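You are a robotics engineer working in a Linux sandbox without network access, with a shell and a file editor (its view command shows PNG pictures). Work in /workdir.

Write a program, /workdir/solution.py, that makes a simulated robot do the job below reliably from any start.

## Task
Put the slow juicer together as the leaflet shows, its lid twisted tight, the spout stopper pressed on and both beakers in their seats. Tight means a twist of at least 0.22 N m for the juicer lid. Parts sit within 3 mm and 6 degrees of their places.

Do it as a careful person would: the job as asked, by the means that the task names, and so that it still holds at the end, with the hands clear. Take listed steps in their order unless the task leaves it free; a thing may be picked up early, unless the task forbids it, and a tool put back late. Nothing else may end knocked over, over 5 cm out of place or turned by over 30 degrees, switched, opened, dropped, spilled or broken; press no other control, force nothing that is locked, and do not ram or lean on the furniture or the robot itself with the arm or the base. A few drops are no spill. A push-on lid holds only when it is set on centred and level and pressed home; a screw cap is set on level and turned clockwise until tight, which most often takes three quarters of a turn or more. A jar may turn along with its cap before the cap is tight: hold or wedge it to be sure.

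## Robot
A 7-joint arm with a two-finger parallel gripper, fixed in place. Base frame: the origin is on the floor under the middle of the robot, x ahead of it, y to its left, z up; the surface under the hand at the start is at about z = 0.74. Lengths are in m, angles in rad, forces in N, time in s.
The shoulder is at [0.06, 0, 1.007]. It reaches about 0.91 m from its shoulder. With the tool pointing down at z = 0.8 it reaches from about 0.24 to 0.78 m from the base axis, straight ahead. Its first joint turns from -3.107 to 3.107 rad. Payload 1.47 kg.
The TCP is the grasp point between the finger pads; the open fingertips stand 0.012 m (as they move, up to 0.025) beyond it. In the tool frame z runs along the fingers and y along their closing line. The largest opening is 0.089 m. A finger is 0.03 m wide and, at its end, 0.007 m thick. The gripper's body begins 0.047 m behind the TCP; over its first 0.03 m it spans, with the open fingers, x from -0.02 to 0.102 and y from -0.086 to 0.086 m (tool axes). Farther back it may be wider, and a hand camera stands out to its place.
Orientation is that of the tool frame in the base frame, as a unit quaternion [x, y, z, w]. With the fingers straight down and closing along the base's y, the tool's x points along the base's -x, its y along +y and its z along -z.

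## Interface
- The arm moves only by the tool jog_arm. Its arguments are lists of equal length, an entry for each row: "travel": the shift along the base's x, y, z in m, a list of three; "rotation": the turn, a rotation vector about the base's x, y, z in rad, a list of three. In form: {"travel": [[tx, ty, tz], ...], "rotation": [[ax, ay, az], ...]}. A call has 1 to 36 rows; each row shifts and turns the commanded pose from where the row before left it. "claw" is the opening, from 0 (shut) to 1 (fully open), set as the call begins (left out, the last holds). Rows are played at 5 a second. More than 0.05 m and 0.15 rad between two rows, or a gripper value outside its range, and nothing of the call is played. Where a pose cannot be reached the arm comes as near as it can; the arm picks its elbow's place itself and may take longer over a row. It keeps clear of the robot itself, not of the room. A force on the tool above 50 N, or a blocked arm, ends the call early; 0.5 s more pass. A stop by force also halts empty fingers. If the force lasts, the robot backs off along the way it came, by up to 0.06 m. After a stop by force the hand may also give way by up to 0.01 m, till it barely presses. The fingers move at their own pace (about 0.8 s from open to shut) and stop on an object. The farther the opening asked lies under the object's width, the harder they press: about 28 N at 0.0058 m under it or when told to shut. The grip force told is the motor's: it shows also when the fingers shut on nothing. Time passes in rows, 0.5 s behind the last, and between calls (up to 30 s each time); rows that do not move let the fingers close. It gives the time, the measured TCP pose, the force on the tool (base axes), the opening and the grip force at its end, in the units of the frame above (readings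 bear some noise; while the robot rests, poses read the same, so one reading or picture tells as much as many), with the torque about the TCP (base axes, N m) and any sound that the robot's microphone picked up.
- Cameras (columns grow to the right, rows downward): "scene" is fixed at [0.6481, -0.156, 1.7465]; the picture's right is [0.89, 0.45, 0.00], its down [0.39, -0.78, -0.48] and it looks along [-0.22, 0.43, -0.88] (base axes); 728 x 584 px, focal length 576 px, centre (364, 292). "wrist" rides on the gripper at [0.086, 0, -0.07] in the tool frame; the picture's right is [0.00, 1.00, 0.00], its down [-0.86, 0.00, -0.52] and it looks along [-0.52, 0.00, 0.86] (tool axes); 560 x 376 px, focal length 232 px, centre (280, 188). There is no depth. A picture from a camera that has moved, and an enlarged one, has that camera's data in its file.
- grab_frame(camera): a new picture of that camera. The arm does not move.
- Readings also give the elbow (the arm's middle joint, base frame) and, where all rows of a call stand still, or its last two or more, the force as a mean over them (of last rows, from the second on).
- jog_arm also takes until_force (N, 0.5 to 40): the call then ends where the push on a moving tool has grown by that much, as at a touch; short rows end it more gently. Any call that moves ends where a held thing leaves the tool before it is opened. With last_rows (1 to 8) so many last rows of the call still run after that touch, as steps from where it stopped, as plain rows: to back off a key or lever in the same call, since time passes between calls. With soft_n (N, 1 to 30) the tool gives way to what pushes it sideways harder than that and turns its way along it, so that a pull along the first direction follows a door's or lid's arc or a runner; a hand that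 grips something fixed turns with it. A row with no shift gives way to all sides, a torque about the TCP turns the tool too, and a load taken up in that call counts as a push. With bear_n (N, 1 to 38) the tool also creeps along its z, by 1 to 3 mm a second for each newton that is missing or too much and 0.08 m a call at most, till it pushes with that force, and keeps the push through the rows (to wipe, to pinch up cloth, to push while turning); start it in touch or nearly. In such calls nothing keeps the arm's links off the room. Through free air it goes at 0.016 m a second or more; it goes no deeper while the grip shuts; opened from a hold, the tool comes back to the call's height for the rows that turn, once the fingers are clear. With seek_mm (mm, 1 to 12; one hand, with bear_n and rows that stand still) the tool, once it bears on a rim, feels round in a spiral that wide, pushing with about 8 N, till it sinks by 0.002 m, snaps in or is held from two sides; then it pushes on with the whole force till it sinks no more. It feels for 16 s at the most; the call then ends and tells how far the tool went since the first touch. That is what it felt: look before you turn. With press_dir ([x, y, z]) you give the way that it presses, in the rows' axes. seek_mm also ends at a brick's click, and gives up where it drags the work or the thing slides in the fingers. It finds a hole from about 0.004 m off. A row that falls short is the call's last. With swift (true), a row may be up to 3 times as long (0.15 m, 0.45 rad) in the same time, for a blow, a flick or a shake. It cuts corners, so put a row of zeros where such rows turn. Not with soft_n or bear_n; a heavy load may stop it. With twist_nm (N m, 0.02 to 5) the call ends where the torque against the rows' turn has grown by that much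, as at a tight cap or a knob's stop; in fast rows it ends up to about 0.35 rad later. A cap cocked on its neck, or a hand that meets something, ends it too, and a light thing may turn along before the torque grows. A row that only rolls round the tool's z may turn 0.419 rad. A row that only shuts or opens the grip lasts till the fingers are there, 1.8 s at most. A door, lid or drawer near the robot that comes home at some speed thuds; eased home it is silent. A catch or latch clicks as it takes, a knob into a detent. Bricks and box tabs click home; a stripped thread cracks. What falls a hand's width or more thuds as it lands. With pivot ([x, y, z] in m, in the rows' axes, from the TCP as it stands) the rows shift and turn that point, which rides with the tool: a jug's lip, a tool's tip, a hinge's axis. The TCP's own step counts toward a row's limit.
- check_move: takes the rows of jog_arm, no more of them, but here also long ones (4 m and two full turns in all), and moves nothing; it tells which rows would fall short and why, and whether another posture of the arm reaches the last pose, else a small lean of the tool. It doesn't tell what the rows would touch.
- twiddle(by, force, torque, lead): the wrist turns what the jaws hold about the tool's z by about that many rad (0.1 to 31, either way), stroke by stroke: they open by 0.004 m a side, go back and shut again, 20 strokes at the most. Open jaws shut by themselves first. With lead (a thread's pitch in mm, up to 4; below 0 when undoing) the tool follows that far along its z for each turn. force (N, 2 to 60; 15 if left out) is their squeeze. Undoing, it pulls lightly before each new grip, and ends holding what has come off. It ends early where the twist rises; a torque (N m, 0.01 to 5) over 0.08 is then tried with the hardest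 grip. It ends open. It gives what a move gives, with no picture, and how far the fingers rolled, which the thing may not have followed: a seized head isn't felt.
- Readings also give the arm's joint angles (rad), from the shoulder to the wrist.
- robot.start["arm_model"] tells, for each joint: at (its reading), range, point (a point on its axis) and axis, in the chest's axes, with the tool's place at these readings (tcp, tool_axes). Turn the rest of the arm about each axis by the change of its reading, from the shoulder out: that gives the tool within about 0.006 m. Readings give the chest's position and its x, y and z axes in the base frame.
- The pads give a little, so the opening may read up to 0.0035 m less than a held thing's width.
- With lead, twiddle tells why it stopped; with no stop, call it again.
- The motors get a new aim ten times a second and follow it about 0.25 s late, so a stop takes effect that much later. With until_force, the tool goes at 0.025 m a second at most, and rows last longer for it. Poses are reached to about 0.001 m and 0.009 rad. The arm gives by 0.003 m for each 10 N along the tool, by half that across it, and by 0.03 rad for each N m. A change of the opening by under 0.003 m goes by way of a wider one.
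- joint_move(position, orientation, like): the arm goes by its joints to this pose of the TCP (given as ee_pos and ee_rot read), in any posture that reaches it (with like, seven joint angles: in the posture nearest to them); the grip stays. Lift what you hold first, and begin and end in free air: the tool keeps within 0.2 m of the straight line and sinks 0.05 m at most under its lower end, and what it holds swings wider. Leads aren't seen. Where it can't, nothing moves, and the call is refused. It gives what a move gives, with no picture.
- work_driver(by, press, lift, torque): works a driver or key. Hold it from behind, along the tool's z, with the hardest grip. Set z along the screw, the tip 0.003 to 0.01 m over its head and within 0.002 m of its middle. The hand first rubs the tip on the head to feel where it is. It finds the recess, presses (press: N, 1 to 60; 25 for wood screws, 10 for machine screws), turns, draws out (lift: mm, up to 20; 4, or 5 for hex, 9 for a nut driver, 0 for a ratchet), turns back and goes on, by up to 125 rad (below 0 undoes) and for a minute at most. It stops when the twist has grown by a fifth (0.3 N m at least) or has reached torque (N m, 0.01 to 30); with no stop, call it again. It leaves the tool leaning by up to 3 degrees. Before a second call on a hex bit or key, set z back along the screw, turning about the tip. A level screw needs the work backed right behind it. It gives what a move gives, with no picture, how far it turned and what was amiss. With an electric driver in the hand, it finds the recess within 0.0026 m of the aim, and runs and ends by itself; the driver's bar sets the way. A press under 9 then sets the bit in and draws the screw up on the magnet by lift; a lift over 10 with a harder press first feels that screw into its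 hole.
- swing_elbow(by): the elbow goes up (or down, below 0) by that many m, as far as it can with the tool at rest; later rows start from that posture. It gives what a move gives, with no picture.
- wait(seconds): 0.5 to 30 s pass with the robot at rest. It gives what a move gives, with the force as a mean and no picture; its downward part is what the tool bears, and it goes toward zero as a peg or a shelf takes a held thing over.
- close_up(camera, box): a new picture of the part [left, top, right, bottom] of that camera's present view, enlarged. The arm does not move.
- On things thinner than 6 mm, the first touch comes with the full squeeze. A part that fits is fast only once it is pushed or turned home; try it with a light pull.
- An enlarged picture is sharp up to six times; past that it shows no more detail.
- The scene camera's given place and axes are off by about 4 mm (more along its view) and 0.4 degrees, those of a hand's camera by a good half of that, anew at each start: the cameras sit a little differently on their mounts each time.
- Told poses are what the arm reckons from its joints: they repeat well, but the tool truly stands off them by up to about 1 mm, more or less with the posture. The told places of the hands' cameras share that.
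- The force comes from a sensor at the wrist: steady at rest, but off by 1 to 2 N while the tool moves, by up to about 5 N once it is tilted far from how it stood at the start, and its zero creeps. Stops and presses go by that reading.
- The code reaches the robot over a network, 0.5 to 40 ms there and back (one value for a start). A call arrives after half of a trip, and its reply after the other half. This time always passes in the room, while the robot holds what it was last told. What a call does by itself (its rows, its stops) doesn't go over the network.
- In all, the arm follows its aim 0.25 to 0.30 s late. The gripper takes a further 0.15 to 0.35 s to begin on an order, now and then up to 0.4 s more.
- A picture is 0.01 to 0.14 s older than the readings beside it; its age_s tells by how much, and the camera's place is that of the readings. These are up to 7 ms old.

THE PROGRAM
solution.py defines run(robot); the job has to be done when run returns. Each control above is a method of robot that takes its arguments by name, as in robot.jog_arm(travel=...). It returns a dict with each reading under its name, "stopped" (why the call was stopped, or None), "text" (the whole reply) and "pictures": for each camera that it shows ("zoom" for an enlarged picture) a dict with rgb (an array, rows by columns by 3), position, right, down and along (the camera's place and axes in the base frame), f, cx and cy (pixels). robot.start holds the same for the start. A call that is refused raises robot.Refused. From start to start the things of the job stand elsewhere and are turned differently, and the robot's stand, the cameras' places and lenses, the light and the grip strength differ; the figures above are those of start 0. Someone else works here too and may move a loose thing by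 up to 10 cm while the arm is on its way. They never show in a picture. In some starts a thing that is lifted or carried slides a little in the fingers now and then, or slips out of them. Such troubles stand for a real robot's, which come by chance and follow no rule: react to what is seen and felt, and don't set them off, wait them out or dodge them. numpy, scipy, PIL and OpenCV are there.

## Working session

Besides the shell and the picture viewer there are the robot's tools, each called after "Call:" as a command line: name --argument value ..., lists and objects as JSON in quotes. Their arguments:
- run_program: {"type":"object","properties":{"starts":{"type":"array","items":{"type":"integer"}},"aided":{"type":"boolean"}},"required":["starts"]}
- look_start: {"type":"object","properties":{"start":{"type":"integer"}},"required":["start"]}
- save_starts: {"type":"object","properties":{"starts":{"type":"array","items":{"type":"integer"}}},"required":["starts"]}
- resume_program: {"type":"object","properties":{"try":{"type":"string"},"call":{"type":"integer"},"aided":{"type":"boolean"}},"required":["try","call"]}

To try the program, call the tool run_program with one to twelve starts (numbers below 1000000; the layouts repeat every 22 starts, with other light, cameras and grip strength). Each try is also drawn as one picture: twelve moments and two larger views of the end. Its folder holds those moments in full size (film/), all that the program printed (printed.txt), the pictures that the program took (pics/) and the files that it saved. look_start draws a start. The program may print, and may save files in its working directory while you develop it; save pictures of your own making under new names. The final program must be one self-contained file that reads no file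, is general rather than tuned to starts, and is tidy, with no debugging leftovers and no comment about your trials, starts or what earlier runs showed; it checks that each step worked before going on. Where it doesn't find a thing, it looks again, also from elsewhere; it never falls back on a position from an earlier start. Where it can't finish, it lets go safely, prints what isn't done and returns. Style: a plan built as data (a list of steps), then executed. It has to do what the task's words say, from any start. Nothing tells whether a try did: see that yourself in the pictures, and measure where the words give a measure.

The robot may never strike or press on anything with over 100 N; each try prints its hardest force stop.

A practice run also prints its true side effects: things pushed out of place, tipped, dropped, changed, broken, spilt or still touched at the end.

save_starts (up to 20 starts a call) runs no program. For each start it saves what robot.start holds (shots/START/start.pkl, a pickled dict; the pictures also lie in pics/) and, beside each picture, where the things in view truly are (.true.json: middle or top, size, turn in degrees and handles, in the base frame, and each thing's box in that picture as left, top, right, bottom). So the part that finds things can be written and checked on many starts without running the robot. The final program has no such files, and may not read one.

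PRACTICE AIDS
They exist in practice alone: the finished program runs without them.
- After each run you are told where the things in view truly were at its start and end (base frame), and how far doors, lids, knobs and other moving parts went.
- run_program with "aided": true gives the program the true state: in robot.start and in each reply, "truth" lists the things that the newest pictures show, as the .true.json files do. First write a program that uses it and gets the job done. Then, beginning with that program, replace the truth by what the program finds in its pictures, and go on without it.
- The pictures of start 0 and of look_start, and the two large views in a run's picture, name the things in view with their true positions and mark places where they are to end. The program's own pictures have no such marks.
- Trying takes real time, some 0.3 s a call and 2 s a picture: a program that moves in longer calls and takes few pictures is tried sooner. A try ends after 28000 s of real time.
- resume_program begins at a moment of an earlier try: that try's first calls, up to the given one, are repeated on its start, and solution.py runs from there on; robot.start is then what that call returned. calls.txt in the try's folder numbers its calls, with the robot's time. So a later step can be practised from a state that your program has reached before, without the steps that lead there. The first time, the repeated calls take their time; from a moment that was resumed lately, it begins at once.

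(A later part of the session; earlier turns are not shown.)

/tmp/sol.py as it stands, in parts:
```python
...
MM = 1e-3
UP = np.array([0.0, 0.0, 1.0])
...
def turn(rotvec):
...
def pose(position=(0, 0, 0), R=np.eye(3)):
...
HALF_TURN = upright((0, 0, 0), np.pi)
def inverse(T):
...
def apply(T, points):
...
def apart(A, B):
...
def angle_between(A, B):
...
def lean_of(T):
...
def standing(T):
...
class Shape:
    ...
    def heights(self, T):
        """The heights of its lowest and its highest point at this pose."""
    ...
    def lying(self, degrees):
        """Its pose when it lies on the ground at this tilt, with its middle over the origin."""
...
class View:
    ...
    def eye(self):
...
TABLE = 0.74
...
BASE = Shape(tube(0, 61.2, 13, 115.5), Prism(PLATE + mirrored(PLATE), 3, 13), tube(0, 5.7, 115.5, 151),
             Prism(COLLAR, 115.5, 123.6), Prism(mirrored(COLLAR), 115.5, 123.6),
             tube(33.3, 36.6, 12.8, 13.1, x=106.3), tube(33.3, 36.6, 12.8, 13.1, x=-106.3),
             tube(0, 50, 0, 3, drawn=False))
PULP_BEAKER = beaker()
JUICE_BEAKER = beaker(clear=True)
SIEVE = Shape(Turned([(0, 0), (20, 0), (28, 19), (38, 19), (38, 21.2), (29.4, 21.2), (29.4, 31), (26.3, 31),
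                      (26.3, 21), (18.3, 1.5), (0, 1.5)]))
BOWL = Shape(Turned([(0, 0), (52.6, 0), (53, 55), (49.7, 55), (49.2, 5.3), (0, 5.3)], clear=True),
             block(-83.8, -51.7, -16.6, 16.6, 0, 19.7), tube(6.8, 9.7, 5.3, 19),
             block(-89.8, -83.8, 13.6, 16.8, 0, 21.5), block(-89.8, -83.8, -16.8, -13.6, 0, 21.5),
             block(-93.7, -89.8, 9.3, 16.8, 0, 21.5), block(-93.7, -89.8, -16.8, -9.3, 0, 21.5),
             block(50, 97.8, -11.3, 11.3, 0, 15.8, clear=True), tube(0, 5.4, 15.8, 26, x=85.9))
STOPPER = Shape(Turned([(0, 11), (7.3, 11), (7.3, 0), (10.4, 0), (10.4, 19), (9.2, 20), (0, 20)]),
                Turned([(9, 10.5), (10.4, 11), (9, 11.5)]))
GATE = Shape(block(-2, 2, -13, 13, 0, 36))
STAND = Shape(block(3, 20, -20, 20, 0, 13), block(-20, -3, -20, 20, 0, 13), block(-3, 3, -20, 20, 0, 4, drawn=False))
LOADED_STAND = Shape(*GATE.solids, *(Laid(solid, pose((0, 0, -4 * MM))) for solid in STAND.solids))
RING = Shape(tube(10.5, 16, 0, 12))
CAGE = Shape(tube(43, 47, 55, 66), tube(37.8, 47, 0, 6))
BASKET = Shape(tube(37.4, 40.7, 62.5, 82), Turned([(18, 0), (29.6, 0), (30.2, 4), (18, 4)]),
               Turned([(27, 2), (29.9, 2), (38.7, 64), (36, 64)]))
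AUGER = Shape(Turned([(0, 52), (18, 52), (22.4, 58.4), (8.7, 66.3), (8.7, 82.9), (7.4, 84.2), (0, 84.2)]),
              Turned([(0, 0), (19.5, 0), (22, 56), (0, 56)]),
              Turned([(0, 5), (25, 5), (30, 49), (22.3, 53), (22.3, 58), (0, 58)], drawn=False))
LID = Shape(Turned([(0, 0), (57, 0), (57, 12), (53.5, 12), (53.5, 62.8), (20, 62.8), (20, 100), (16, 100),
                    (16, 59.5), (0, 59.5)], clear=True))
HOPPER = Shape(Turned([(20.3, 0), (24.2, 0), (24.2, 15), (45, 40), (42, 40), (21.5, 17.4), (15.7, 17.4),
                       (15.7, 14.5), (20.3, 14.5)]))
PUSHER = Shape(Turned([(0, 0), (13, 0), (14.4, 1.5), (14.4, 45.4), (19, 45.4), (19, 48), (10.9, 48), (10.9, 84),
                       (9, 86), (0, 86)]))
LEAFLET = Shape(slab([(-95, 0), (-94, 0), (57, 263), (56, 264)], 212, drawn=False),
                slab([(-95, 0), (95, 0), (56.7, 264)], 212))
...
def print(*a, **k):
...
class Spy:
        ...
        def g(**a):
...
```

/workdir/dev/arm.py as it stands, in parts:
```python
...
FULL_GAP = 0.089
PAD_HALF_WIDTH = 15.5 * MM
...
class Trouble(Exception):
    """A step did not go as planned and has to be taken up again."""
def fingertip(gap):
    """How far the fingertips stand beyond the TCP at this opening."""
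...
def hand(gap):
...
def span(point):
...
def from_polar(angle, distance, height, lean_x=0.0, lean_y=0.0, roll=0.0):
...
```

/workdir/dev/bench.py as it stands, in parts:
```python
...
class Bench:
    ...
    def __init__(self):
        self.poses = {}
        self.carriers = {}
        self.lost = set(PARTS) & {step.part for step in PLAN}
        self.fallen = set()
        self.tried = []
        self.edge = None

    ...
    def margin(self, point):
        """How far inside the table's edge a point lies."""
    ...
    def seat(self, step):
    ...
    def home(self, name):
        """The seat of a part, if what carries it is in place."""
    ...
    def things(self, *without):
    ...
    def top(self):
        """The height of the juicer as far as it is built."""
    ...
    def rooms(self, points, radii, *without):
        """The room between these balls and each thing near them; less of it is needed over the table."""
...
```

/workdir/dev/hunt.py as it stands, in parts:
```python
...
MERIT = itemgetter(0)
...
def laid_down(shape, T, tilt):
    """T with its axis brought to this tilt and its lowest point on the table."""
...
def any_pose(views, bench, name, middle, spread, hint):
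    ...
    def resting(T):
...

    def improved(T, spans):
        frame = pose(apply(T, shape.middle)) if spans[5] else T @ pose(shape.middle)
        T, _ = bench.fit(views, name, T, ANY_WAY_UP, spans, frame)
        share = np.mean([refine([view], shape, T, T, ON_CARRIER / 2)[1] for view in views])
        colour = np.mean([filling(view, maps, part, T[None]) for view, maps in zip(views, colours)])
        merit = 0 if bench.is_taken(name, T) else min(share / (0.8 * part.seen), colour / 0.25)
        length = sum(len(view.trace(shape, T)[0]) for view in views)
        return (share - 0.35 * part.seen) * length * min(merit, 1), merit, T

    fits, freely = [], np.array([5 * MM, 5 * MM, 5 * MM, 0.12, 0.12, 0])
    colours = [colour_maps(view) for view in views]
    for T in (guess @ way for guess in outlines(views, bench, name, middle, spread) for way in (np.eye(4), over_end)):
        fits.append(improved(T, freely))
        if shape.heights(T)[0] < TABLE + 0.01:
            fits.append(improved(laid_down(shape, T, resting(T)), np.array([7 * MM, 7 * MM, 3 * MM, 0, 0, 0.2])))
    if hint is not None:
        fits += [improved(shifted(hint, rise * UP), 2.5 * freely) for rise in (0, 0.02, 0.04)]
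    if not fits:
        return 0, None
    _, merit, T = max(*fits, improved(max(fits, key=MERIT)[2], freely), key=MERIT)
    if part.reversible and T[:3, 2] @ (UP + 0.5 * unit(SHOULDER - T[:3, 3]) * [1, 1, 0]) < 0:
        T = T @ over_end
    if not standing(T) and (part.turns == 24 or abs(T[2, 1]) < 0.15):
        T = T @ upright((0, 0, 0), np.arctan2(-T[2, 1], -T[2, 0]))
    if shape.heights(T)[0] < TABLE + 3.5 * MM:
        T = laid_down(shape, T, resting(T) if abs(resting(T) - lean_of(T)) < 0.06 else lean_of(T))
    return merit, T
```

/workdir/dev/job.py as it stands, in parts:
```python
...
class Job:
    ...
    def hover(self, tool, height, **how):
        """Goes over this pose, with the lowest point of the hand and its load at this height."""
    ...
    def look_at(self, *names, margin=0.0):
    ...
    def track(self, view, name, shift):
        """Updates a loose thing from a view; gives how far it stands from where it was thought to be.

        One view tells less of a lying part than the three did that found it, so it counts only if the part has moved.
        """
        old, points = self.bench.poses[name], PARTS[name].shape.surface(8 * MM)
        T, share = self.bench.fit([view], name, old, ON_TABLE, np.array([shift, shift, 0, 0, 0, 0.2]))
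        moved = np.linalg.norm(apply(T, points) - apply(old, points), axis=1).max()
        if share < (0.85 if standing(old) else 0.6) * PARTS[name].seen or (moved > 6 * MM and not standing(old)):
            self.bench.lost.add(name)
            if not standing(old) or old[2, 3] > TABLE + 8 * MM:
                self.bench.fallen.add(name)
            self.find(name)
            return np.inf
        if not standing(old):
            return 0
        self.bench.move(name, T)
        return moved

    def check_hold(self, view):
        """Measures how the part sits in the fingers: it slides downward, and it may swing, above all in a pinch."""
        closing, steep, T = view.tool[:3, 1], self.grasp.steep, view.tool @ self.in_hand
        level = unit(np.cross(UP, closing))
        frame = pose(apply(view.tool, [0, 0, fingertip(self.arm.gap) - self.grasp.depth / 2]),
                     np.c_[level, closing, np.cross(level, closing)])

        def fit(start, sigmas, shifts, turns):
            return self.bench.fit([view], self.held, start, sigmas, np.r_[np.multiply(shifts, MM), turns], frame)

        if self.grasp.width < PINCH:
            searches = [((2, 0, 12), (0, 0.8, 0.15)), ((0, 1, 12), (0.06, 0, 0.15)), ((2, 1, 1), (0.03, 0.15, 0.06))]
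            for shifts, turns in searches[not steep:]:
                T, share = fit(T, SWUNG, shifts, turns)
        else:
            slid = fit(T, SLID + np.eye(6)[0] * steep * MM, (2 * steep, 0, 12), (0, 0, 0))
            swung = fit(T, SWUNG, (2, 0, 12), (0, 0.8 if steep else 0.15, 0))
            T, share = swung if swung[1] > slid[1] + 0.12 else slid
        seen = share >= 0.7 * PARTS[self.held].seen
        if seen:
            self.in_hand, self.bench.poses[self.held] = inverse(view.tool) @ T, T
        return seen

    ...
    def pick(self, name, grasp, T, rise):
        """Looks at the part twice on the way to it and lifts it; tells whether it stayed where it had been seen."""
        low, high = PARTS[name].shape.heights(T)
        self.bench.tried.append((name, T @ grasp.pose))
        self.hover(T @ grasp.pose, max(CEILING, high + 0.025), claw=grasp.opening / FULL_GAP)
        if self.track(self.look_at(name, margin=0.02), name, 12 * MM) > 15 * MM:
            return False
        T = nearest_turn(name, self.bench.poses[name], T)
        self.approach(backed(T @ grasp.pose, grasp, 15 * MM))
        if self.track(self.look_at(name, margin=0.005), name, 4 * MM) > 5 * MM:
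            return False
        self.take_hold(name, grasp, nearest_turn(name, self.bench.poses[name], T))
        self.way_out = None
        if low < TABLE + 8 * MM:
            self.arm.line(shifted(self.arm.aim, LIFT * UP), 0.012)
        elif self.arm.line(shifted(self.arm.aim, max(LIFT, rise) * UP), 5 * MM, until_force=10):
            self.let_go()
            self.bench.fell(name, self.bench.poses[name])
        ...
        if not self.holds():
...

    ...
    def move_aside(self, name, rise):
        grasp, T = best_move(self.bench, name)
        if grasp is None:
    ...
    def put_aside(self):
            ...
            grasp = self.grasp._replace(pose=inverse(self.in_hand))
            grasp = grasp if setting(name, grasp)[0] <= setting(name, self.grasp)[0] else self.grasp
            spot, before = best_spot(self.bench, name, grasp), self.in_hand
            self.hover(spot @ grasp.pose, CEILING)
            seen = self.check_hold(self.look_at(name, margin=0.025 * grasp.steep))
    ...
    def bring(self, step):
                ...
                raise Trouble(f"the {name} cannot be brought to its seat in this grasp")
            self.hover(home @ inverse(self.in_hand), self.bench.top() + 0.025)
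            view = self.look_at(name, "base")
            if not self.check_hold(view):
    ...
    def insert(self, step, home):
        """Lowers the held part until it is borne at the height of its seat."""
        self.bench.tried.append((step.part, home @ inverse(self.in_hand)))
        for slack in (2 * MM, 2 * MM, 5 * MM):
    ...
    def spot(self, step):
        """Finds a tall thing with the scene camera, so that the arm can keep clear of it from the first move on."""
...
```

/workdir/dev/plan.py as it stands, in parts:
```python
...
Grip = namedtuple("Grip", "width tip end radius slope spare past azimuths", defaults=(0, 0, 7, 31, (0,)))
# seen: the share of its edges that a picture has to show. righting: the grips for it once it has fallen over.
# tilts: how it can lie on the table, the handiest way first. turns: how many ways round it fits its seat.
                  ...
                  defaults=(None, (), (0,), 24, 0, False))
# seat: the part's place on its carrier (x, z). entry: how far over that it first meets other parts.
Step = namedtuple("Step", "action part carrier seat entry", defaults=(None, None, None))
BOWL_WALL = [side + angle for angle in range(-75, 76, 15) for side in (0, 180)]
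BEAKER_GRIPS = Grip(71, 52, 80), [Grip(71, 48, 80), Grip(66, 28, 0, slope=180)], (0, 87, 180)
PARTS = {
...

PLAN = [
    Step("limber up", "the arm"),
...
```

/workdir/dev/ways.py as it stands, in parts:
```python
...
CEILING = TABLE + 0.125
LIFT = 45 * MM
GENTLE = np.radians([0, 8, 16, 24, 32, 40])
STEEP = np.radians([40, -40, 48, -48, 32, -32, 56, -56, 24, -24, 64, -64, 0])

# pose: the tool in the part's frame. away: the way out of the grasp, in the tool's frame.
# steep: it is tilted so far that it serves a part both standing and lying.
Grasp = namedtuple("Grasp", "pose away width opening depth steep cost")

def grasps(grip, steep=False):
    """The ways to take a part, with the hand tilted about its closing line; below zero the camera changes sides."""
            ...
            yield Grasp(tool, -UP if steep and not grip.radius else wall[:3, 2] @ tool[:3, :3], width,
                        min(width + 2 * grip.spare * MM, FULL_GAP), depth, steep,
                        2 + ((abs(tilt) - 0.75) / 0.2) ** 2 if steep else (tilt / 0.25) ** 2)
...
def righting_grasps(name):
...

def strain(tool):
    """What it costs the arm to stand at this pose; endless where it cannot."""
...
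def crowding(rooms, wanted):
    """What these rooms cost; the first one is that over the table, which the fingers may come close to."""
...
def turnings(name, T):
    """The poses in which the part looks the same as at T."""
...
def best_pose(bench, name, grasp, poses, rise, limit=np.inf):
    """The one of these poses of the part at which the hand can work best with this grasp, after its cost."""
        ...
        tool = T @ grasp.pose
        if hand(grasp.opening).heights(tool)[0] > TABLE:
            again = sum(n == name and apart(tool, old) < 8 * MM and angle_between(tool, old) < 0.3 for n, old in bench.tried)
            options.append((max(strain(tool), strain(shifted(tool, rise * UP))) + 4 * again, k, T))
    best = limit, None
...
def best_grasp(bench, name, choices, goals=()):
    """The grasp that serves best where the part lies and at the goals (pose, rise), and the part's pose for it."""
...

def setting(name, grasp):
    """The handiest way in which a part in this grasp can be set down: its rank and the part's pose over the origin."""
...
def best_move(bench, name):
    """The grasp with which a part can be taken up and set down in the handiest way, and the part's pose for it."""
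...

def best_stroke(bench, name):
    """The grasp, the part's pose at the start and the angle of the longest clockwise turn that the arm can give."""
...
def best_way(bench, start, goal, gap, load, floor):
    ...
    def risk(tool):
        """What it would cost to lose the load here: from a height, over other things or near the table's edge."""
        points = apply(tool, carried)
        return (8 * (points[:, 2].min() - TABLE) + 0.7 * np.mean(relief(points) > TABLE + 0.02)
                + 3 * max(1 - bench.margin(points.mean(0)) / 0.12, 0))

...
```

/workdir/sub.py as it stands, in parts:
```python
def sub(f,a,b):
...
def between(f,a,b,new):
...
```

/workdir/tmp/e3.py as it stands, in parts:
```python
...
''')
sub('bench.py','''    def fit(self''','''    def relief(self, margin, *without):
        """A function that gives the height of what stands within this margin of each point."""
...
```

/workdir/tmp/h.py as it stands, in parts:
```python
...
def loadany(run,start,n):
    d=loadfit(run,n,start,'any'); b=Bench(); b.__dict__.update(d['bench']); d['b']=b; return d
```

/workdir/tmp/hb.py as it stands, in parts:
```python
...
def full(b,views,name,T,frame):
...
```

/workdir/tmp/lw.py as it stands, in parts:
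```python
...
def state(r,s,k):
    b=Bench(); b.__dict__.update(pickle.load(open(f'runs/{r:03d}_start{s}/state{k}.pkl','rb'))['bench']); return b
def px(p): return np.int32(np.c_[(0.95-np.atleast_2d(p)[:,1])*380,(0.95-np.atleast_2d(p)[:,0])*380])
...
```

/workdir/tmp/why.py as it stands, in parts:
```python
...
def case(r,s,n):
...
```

```bash
cd /workdir && cat > tmp/e4.py <<'EOF'
from sub import *
between('plan.py','# seen: the share','# seat: the part','''# A hold closes along one axis of the part, round a point (x, z), from any side; the fingertips go past that point.
Hold = namedtuple("Hold", "axis x z past")
# seen: the share of its edges that a picture has to show. righting, holds: the grips for it once it has fallen over.
# tilts: how it can be put down on the table, the handiest way first. turns: how many ways round it fits its seat.
# rest: how high it stands over the table in its stand. reversible: both of its ends are alike.
Part = namedtuple("Part", "shape colours seen grip righting holds tilts turns rest reversible",
                  defaults=(None, (), (), (0,), 24, 0, False))
''')
between('plan.py','BEAKER_GRIPS =','PLAN = [','''BEAKER_GRIPS = (Grip(71, 52, 80),
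                [Grip(71, 48, 80), Grip(66, 28, 0, slope=180)],
                [Hold("y", 0, 42, 10), Hold("z", 22, 40, 8)], (0, 87, 180))
PARTS = {
    "base": Part(BASE, ["cream", "black"], 0.42, turns=1),
    "leaflet": Part(LEAFLET, ["print"], 0.7, turns=1),
    "stand": Part(STAND, ["paper"], 0.5, turns=2),
    "loaded stand": Part(LOADED_STAND, ["yellow"], 0.45, turns=2),
    "pulp beaker": Part(PULP_BEAKER, ["black"], 0.6, *BEAKER_GRIPS),
    "juice beaker": Part(JUICE_BEAKER, ["teal"], 0.42, *BEAKER_GRIPS),
    "sieve": Part(SIEVE, ["green"], 0.55, Grip(58.8, 22.7, 31),
                  [Grip(76, 29, 12, slope=180, spare=6)],
                  [Hold("y", 0, 20, 10), Hold("z", 18, 15, 8)], (0, 46, 60, 72, 180)),
    "bowl": Part(BOWL, ["teal", "black"], 0.35, Grip(5.8, 27, 55, radius=50, azimuths=BOWL_WALL),
                 [], [Hold("y", -75, 10, 8)], (0, 35, 50, 180), turns=1),
    "stopper": Part(STOPPER, ["orange"], 0.55, Grip(20.8, 5, 19, spare=6),
                    [Grip(20.8, 2, 20, past=8.4), Grip(20.8, 18, 0, slope=180, past=8.4)],
                    [Hold("y", 0, 10, 7), Hold("z", 0, 10, 7)], (0, 90, 180)),
    "gate": Part(GATE, ["yellow"], 0.6, Grip(26, 21.5, 36, spare=6),
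                 [Grip(26, 10, 36, spare=5, past=0.9)],
                 [Hold("y", 0, 18, 1), Hold("z", 0, 18, 1)], (90, 0), turns=2, rest=4, reversible=True),
    "ring": Part(RING, ["red"], 0.55, Grip(32, 4.5, 12, spare=3.5),
                 [Grip(32, 1.5, 12, past=14)],
                 [Hold("y", 0, 8, 4), Hold("y", 10, 8, 4), Hold("z", 8, 6, 6)], (0, 90), reversible=True),
    "cage": Part(CAGE, ["green", "green"], 0.42, Grip(6.8, 53, 66, radius=43.6, spare=5),
                 [Grip(6.8, 47, 66, radius=43.6), Grip(10.5, 15, 0, radius=41.8, slope=180)],
                 [Hold("z", 40, 33, 8)], (0, 90, 180)),
    "basket": Part(BASKET, ["black", "black"], 0.5, Grip(81.4, 68.5, 82),
                   [Grip(81.4, 58, 82), Grip(66, 25, 0, slope=180)],
                   [Hold("y", 0, 44, 10), Hold("z", 26, 41, 8)], (0, 80, 180)),
    "auger": Part(AUGER, ["brown", "brown"], 0.36, Grip(17.2, 69.5, 83),
                  [Grip(17.2, 67.5, 83)], [Hold("y", 0, 83, 7)], (0, 84)),
    "lid": Part(LID, ["teal"], 0.38, Grip(40, 72, 100),
                [Grip(40, 68, 100), Grip(6.7, 24, 0, radius=53.6, slope=180)],
                [Hold("y", 0, 82, 10)], (0, 94, 132, 180)),
    "hopper": Part(HOPPER, ["cream"], 0.55, Grip(5, 25, 40, radius=29.6, slope=41, spare=5),
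                   [Grip(48.4, 13, 0, slope=180)], [Hold("y", 0, -1, 10)], (0, 63, 75, 180)),
    "pusher": Part(PUSHER, ["black"], 0.5, Grip(21.8, 66, 85, spare=5),
                   [Grip(21.8, 56, 85, past=20), Grip(28.8, 28, 0, slope=180, past=14)],
                   [Hold("y", 0, 26, 8), Hold("y", 0, 68, 7)], (0, 84, 180)),
}

''')
sub('ways.py','''# steep: it is tilted so far that it serves a part both standing and lying.
Grasp = namedtuple("Grasp", "pose away width opening depth steep cost")''','''# pivot: how far behind the fingertips the part is held. steep: it is a grasp for a part that has fallen over.
Grasp = namedtuple("Grasp", "pose away width opening depth pivot steep cost")''')
sub('ways.py','FULL_GAP), depth, steep,','FULL_GAP), depth, depth / 2, steep,')
sub('ways.py','''def strain(tool):''','''def side_grasps(name):
    """The ways to take a part by its holds, from every side on which the hand fits round it."""
    surface = PARTS[name].shape.surface(3 * MM)
    for hold, angle, way in product(PARTS[name].holds, np.arange(16) * np.pi / 8, (np.eye(4), HALF_TURN)):
        R = turn([np.pi / 2 * (hold.axis == "z"), 0, 0]) @ turn([0, angle, 0])
        tips = pose(np.array([hold.x, 0, hold.z]) * MM + hold.past * MM * R[:, 2], R) @ way
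        x, y, z = apply(inverse(tips), surface).T
        passed = (abs(x) < PAD_HALF_WIDTH) & (z < 0)
        width = np.ptp(y[passed])
        opening = min(width + 10 * MM, FULL_GAP)
        tool = tips @ pose([0, y[passed].min() + width / 2, -fingertip(width - 2 * MM)])
        if opening > width + 6 * MM and hand(opening).distance(apply(inverse(tool), surface)).min() > 2.5 * MM:
            yield Grasp(tool, -UP, width, opening, -z[passed].min(), hold.past * MM, True, 8)


def strain(tool):''')
sub('ways.py','''        if hand(grasp.opening).heights(tool)[0] > TABLE:
            again = sum(n == name and apart(tool, old) < 8 * MM and angle_between(tool, old) < 0.3 for n, old in bench.tried)
''','''        if tool[2, 2] < -0.3 and hand(grasp.width).heights(tool)[0] > TABLE:
            again = sum(apart(tool, old) < 8 * MM and angle_between(tool, old) < 0.3 for old in bench.tried[name])
''')
between('ways.py','def setting(','def best_stroke(','''def settings(name, grasp):
    """The ways to set down a part in this grasp, the handiest first: their ranks and its poses over the origin."""
    for rank, tilt in enumerate(PARTS[name].tilts):
        for T in sorted(turnings(name, PARTS[name].shape.lying(tilt)), key=lambda T: abs((T @ grasp.pose)[2, 1])):
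            tool = T @ grasp.pose
            if (tool[2, 2] < -0.37 and (not tilt or abs(tool[2, 1]) < 0.2)
                    and all(hand(gap).heights(tool)[0] > 0.5 * MM for gap in (grasp.width, grasp.opening))):
                yield rank, T
                break


def rank_of(name, grasp):
    return next(settings(name, grasp), [np.inf])[0]


@lru_cache(None)
def moving_grasps(name):
    """All grasps of a part; the less handily it can be set down with one, the more that costs."""
    choices = [*grasps(PARTS[name].grip), *righting_grasps(name), *side_grasps(name)]
    return sorted((grasp._replace(cost=grasp.cost + RANK * rank_of(name, grasp)) for grasp in choices),
                  key=lambda grasp: grasp.cost)


def free_spots(bench, name, radius):
    """Places on the table with room for a part, the roomiest and nearest first."""
    spots = []
    for angle, distance in product(np.arange(-0.3, 1.9, 0.05), np.arange(0.40, 0.72, 0.025)):
        foot = from_polar(angle, distance, TABLE)[:3, 3]
        column = foot + np.outer([0.005, 0.05, 0.1], UP)
        room = min(shape.distance(apply(inverse(T), column)).min() for shape, T in bench.things(name))
        room = min(room, bench.margin(foot) - 0.04) - radius
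        if room > 6 * MM:
            spots.append((abs(distance - 0.54) / 4 - min(room, 0.12), foot))
    return [foot for _, foot in sorted(spots, key=itemgetter(0))[:60]]


def best_spot(bench, name, grasp):
    """A free place of the table at which the held part can be set down, and be taken up again if it has to lie."""
    for rank, attitude in settings(name, grasp):
        skin = apply(attitude, PARTS[name].shape.surface(6 * MM))
        follow_up = [g for g in moving_grasps(name) if g.cost < RANK * max(rank, 1) and g.cost % RANK < 3][:12]
        best = np.inf, None
        for order, foot in enumerate(free_spots(bench, name, np.linalg.norm(skin[:, :2], axis=1).min())):
            if 0.3 * order + 3 > best[0]:
                break
            for place in (upright(foot, yaw) for yaw in np.arange(16) * np.pi / 8):
                T = place @ attitude
                cost = 0.3 * order + best_pose(bench, name, grasp, [T], LIFT, best[0])[0]
                if cost < best[0]:
                    cost += crowding(bench.rooms(apply(place, skin), np.full(len(skin), 5 * MM), name, "table"), 0.02)
                if cost < best[0] and not standing(attitude):
                    cost += min([20] + [best_pose(bench, name, g, turnings(name, T), LIFT, 20)[0] for g in follow_up])
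                if cost < best[0]:
                    best = cost, T
        if best[1] is not None:
            return best[1]
    raise Trouble(f"there is no free place for the {name}")


''')
sub('ways.py','LIFT = 45 * MM\n','LIFT = 45 * MM\nRANK = 30\n')
sub('ways.py','''                + 3 * max(1 - bench.margin(points.mean(0)) / 0.12, 0))''','''                + 3 * max(1 - bench.margin(points.mean(0)) / 0.12, 0) + 10 * max(span(points.mean(0)) - 0.62, 0))''')
sub('ways.py',"over other things or near the table's edge","over other things, at the edge or far out")
sub('bench.py','self.tried = []','self.tried = {name: [] for name in PARTS}')
sub('job.py','self.bench.tried.append((name, T @ grasp.pose))','self.bench.tried[name].append(T @ grasp.pose)')
sub('job.py','self.bench.tried.append((step.part, home @ inverse(self.in_hand)))','self.bench.tried[step.part].append(home @ inverse(self.in_hand))')
sub('job.py','self.grasp.depth / 2','self.grasp.pivot')
sub('job.py','best_move(self.bench, name)','best_grasp(self.bench, name, moving_grasps(name))')
sub('job.py','setting(name, grasp)[0] <= setting(name, self.grasp)[0]','rank_of(name, grasp) <= rank_of(name, self.grasp)')
sub('job.py','self.hover(spot @ grasp.pose, CEILING)','self.hover(spot @ grasp.pose, TABLE + 0.07)')
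sub('job.py','''self.hover(home @ inverse(self.in_hand), self.bench.top() + 0.025)
            view = self.look_at(name, "base")''','''self.hover(home @ inverse(self.in_hand), max(home[2, 3] + rise + 0.02, TABLE + 0.1))
            view = self.look_at(name, "base")''')
sub('hunt.py','''    _, merit, T = max(*fits, improved(max(fits, key=MERIT)[2], freely), key=MERIT)
''','''    if part.turns == 1:
        T = max(fits, key=MERIT)[2]
        fits += [improved(T @ way @ upright((0, 0, 0), yaw), np.array([3 * MM, 3 * MM, 3 * MM, 0, 0, 0.2]), own=True)
                 for way in (np.eye(4), over_end) for yaw in np.arange(16) * np.pi / 8]
    _, merit, T = max(*fits, improved(max(fits, key=MERIT)[2], freely), key=MERIT)
''')
sub('hunt.py','''    def improved(T, spans):
        frame = pose(apply(T, shape.middle)) if spans[5] else T @ pose(shape.middle)
''','''    def improved(T, spans, own=True):
        frame = T @ pose(shape.middle) if own else pose(apply(T, shape.middle))
''')
sub('hunt.py','''0, 0, 0.2]), own=True)''','''0, 0, 0.2]))''')
sub('hunt.py','''            fits.append(improved(laid_down(shape, T, resting(T)), np.array([7 * MM, 7 * MM, 3 * MM, 0, 0, 0.2])))''','''            T = laid_down(shape, T, resting(T))
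            fits.append(improved(T, np.array([7 * MM, 7 * MM, 3 * MM, 0, 0, 0.2]), own=False))''')
EOF
PYTHONPATH=. python tmp/e4.py
sed -i "s/^def loadany.*/def fixb(b):\n    b.tried={n:[] for n in PARTS}; return b\n&/; s/d\['b'\]=b;/d['b']=fixb(b);/" tmp/h.py; sed -i "s/\['bench'\]); return b/['bench']); return fixb(b)/" tmp/lw.py
cat > tmp/mv.py <<'EOF'
exec(open('/workdir/tmp/why.py').read().split("if __name__")[0])
def show(b,name,tag=''):
    for it in range(4):
        t=time.time(); g,T=best_grasp(b,name,moving_grasps(name)); t1=time.time()-t
        if g is None: print(tag,name,'no grasp',f'{t1:.1f}s'); return
        tool=T@g.pose
        try: spot=best_spot(b,name,g)
        except Trouble as e: print(e); return
        print(tag,name,f'tilt {np.degrees(lean_of(b.poses[name])):.0f} cost {g.cost:.1f} w {g.width*1e3:.1f} pitch {np.degrees(np.arccos(-tool[2,2])):.0f} -> tilt {np.degrees(lean_of(spot)):.0f} pitch {np.degrees(np.arccos(-(spot@g.pose)[2,2])):.0f} at',spot[:2,3],f'{t1:.1f}s {time.time()-t-t1:.1f}s')
        b.poses[name]=spot; tag='     '
        if g.cost<RANK or name=='bowl': return
if __name__=='__main__':
  for n,p in PARTS.items():
    if p.grip: t=time.time(); G=moving_grasps(n); S=list(side_grasps(n)); print(n,len(G),len(S),sorted({round(g.width*1e3) for g in S}),f'{time.time()-t:.1f}s')
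  for a in sys.argv[1:]:
    b,name=case(*map(int,a.split('_'))); show(b,name,a)
EOF
python tmp/mv.py 22_34_50 22_44_100 22_29_77 22_32_76 22_28_159 22_29_132
```

```text
pulp beaker 82 50 [69, 70, 72, 80] 0.6s
juice beaker 82 50 [69, 70, 72, 80] 0.5s
sieve 83 64 [31, 76] 0.4s
bowl 284 20 [34] 0.4s
stopper 96 64 [20, 21] 0.3s
gate 83 64 [26, 36] 0.1s
ring 113 96 [12, 29, 31, 32] 0.3s
cage 82 18 [66] 0.2s
basket 60 28 [74, 75, 76, 77, 82] 0.6s
auger 33 14 [17] 0.2s
lid 55 10 [40] 0.2s
hopper 41 18 [48] 0.2s
pusher 86 54 [22, 29, 34, 38] 0.2s
22_34_50 juice beaker tilt 87 cost 38.0 w 80.0 pitch 3 -> tilt 87 pitch 60 at [-0.02  0.7 ] 2.1s 3.2s
      juice beaker tilt 87 cost 2.2 w 71.0 pitch 41 -> tilt 0 pitch 48 at [0.69 0.16] 0.2s 0.6s
22_44_100 gate no grasp 0.6s
22_29_77 stopper no grasp 15.6s
22_32_76 bowl no grasp 0.2s
22_28_159 hopper tilt 180 cost 62.1 w 48.4 pitch 40 -> tilt 75 pitch 65 at [0.22 0.53] 0.0s 1.2s
      hopper tilt 75 cost 0.0 w 5.0 pitch 36 -> tilt 0 pitch 41 at [0.21 0.53] 0.1s 0.6s
22_29_132 auger tilt 68 cost 3.3 w 17.2 pitch 18 -> tilt 0 pitch 56 at [0.59 0.22] 0.5s 0.5s
```

```bash
cd /workdir; ls; ls dev tmp | head -150; wc -l dev/*.py; cat build.sh
```

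```text
build.sh
c.sh
dev
dev_ctx3a
dev_ctx4
dev_ctx5
dev_ctx6
lg.sh
lint.py
mont.py
pics
runs
shots
solution.py
start0
sub.py
tmp
dev:
aid.py
arm.py
bench.py
drop.py
geom.py
head.py
hunt.py
job.py
lay.py
lib.py
off.py
parts.py
plan.py
spy.py
vision.py
ways.py
x0.py
x1.py

tmp:
a.png
a.txt
a1.py
a2.py
an.py
b.png
b.txt
bw.py
c.png
c.txt
cal.py
col.py
corr4.pkl
corr6.pkl
d.png
e1.py
e2.py
e3.py
e4.py
ed1.py
ed2.py
ed3.py
ed4.py
ed5.py
ed6.py
f1.py
g.py
g1.py
g2.py
g3.py
h.py
hb.pkl
hb.py
hu.py
hu2.py
hu3.py
ih.py
ih2.py
leaf.png
leaf_s.png
lf.py
lf2.py
lw.py
mv.py
o.png
o.py
pl.py
pl2.py
rf.py
rv.py
sf.py
sf2.py
sg.py
sg2.py
sp.py
st.py
st12.pkl
t.py
t1.py
t2.py
why.py
zb.py
    25 dev/aid.py
   216 dev/arm.py
   119 dev/bench.py
    36 dev/drop.py
   269 dev/geom.py
    11 dev/head.py
   192 dev/hunt.py
   482 dev/job.py
    35 dev/lay.py
     6 dev/lib.py
    41 dev/off.py
    57 dev/parts.py
    81 dev/plan.py
    61 dev/spy.py
   202 dev/vision.py
   252 dev/ways.py
    36 dev/x0.py
    26 dev/x1.py
  2147 total
#!/bin/bash
# usage: build.sh            -> final build ;  build.sh dev [RESUME_STATE|-] [LASTSTEP] -> logging build
cd /workdir/dev; cat head.py geom.py vision.py parts.py plan.py arm.py bench.py hunt.py ways.py job.py > /tmp/sol.py
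if [ "$1" = dev ]; then cat spy.py aid.py >> /tmp/sol.py; r=None; [ -n "$2" ] && [ "$2" != - ] && r="'$(realpath /workdir/$2)'"; echo "RESUME = $r; LASTSTEP = ${3:-99}" >> /tmp/sol.py
else sed -i '/self\.note(/d' /tmp/sol.py; fi
cp /tmp/sol.py /workdir/solution.py; python /workdir/lint.py; wc -l /workdir/solution.py
```

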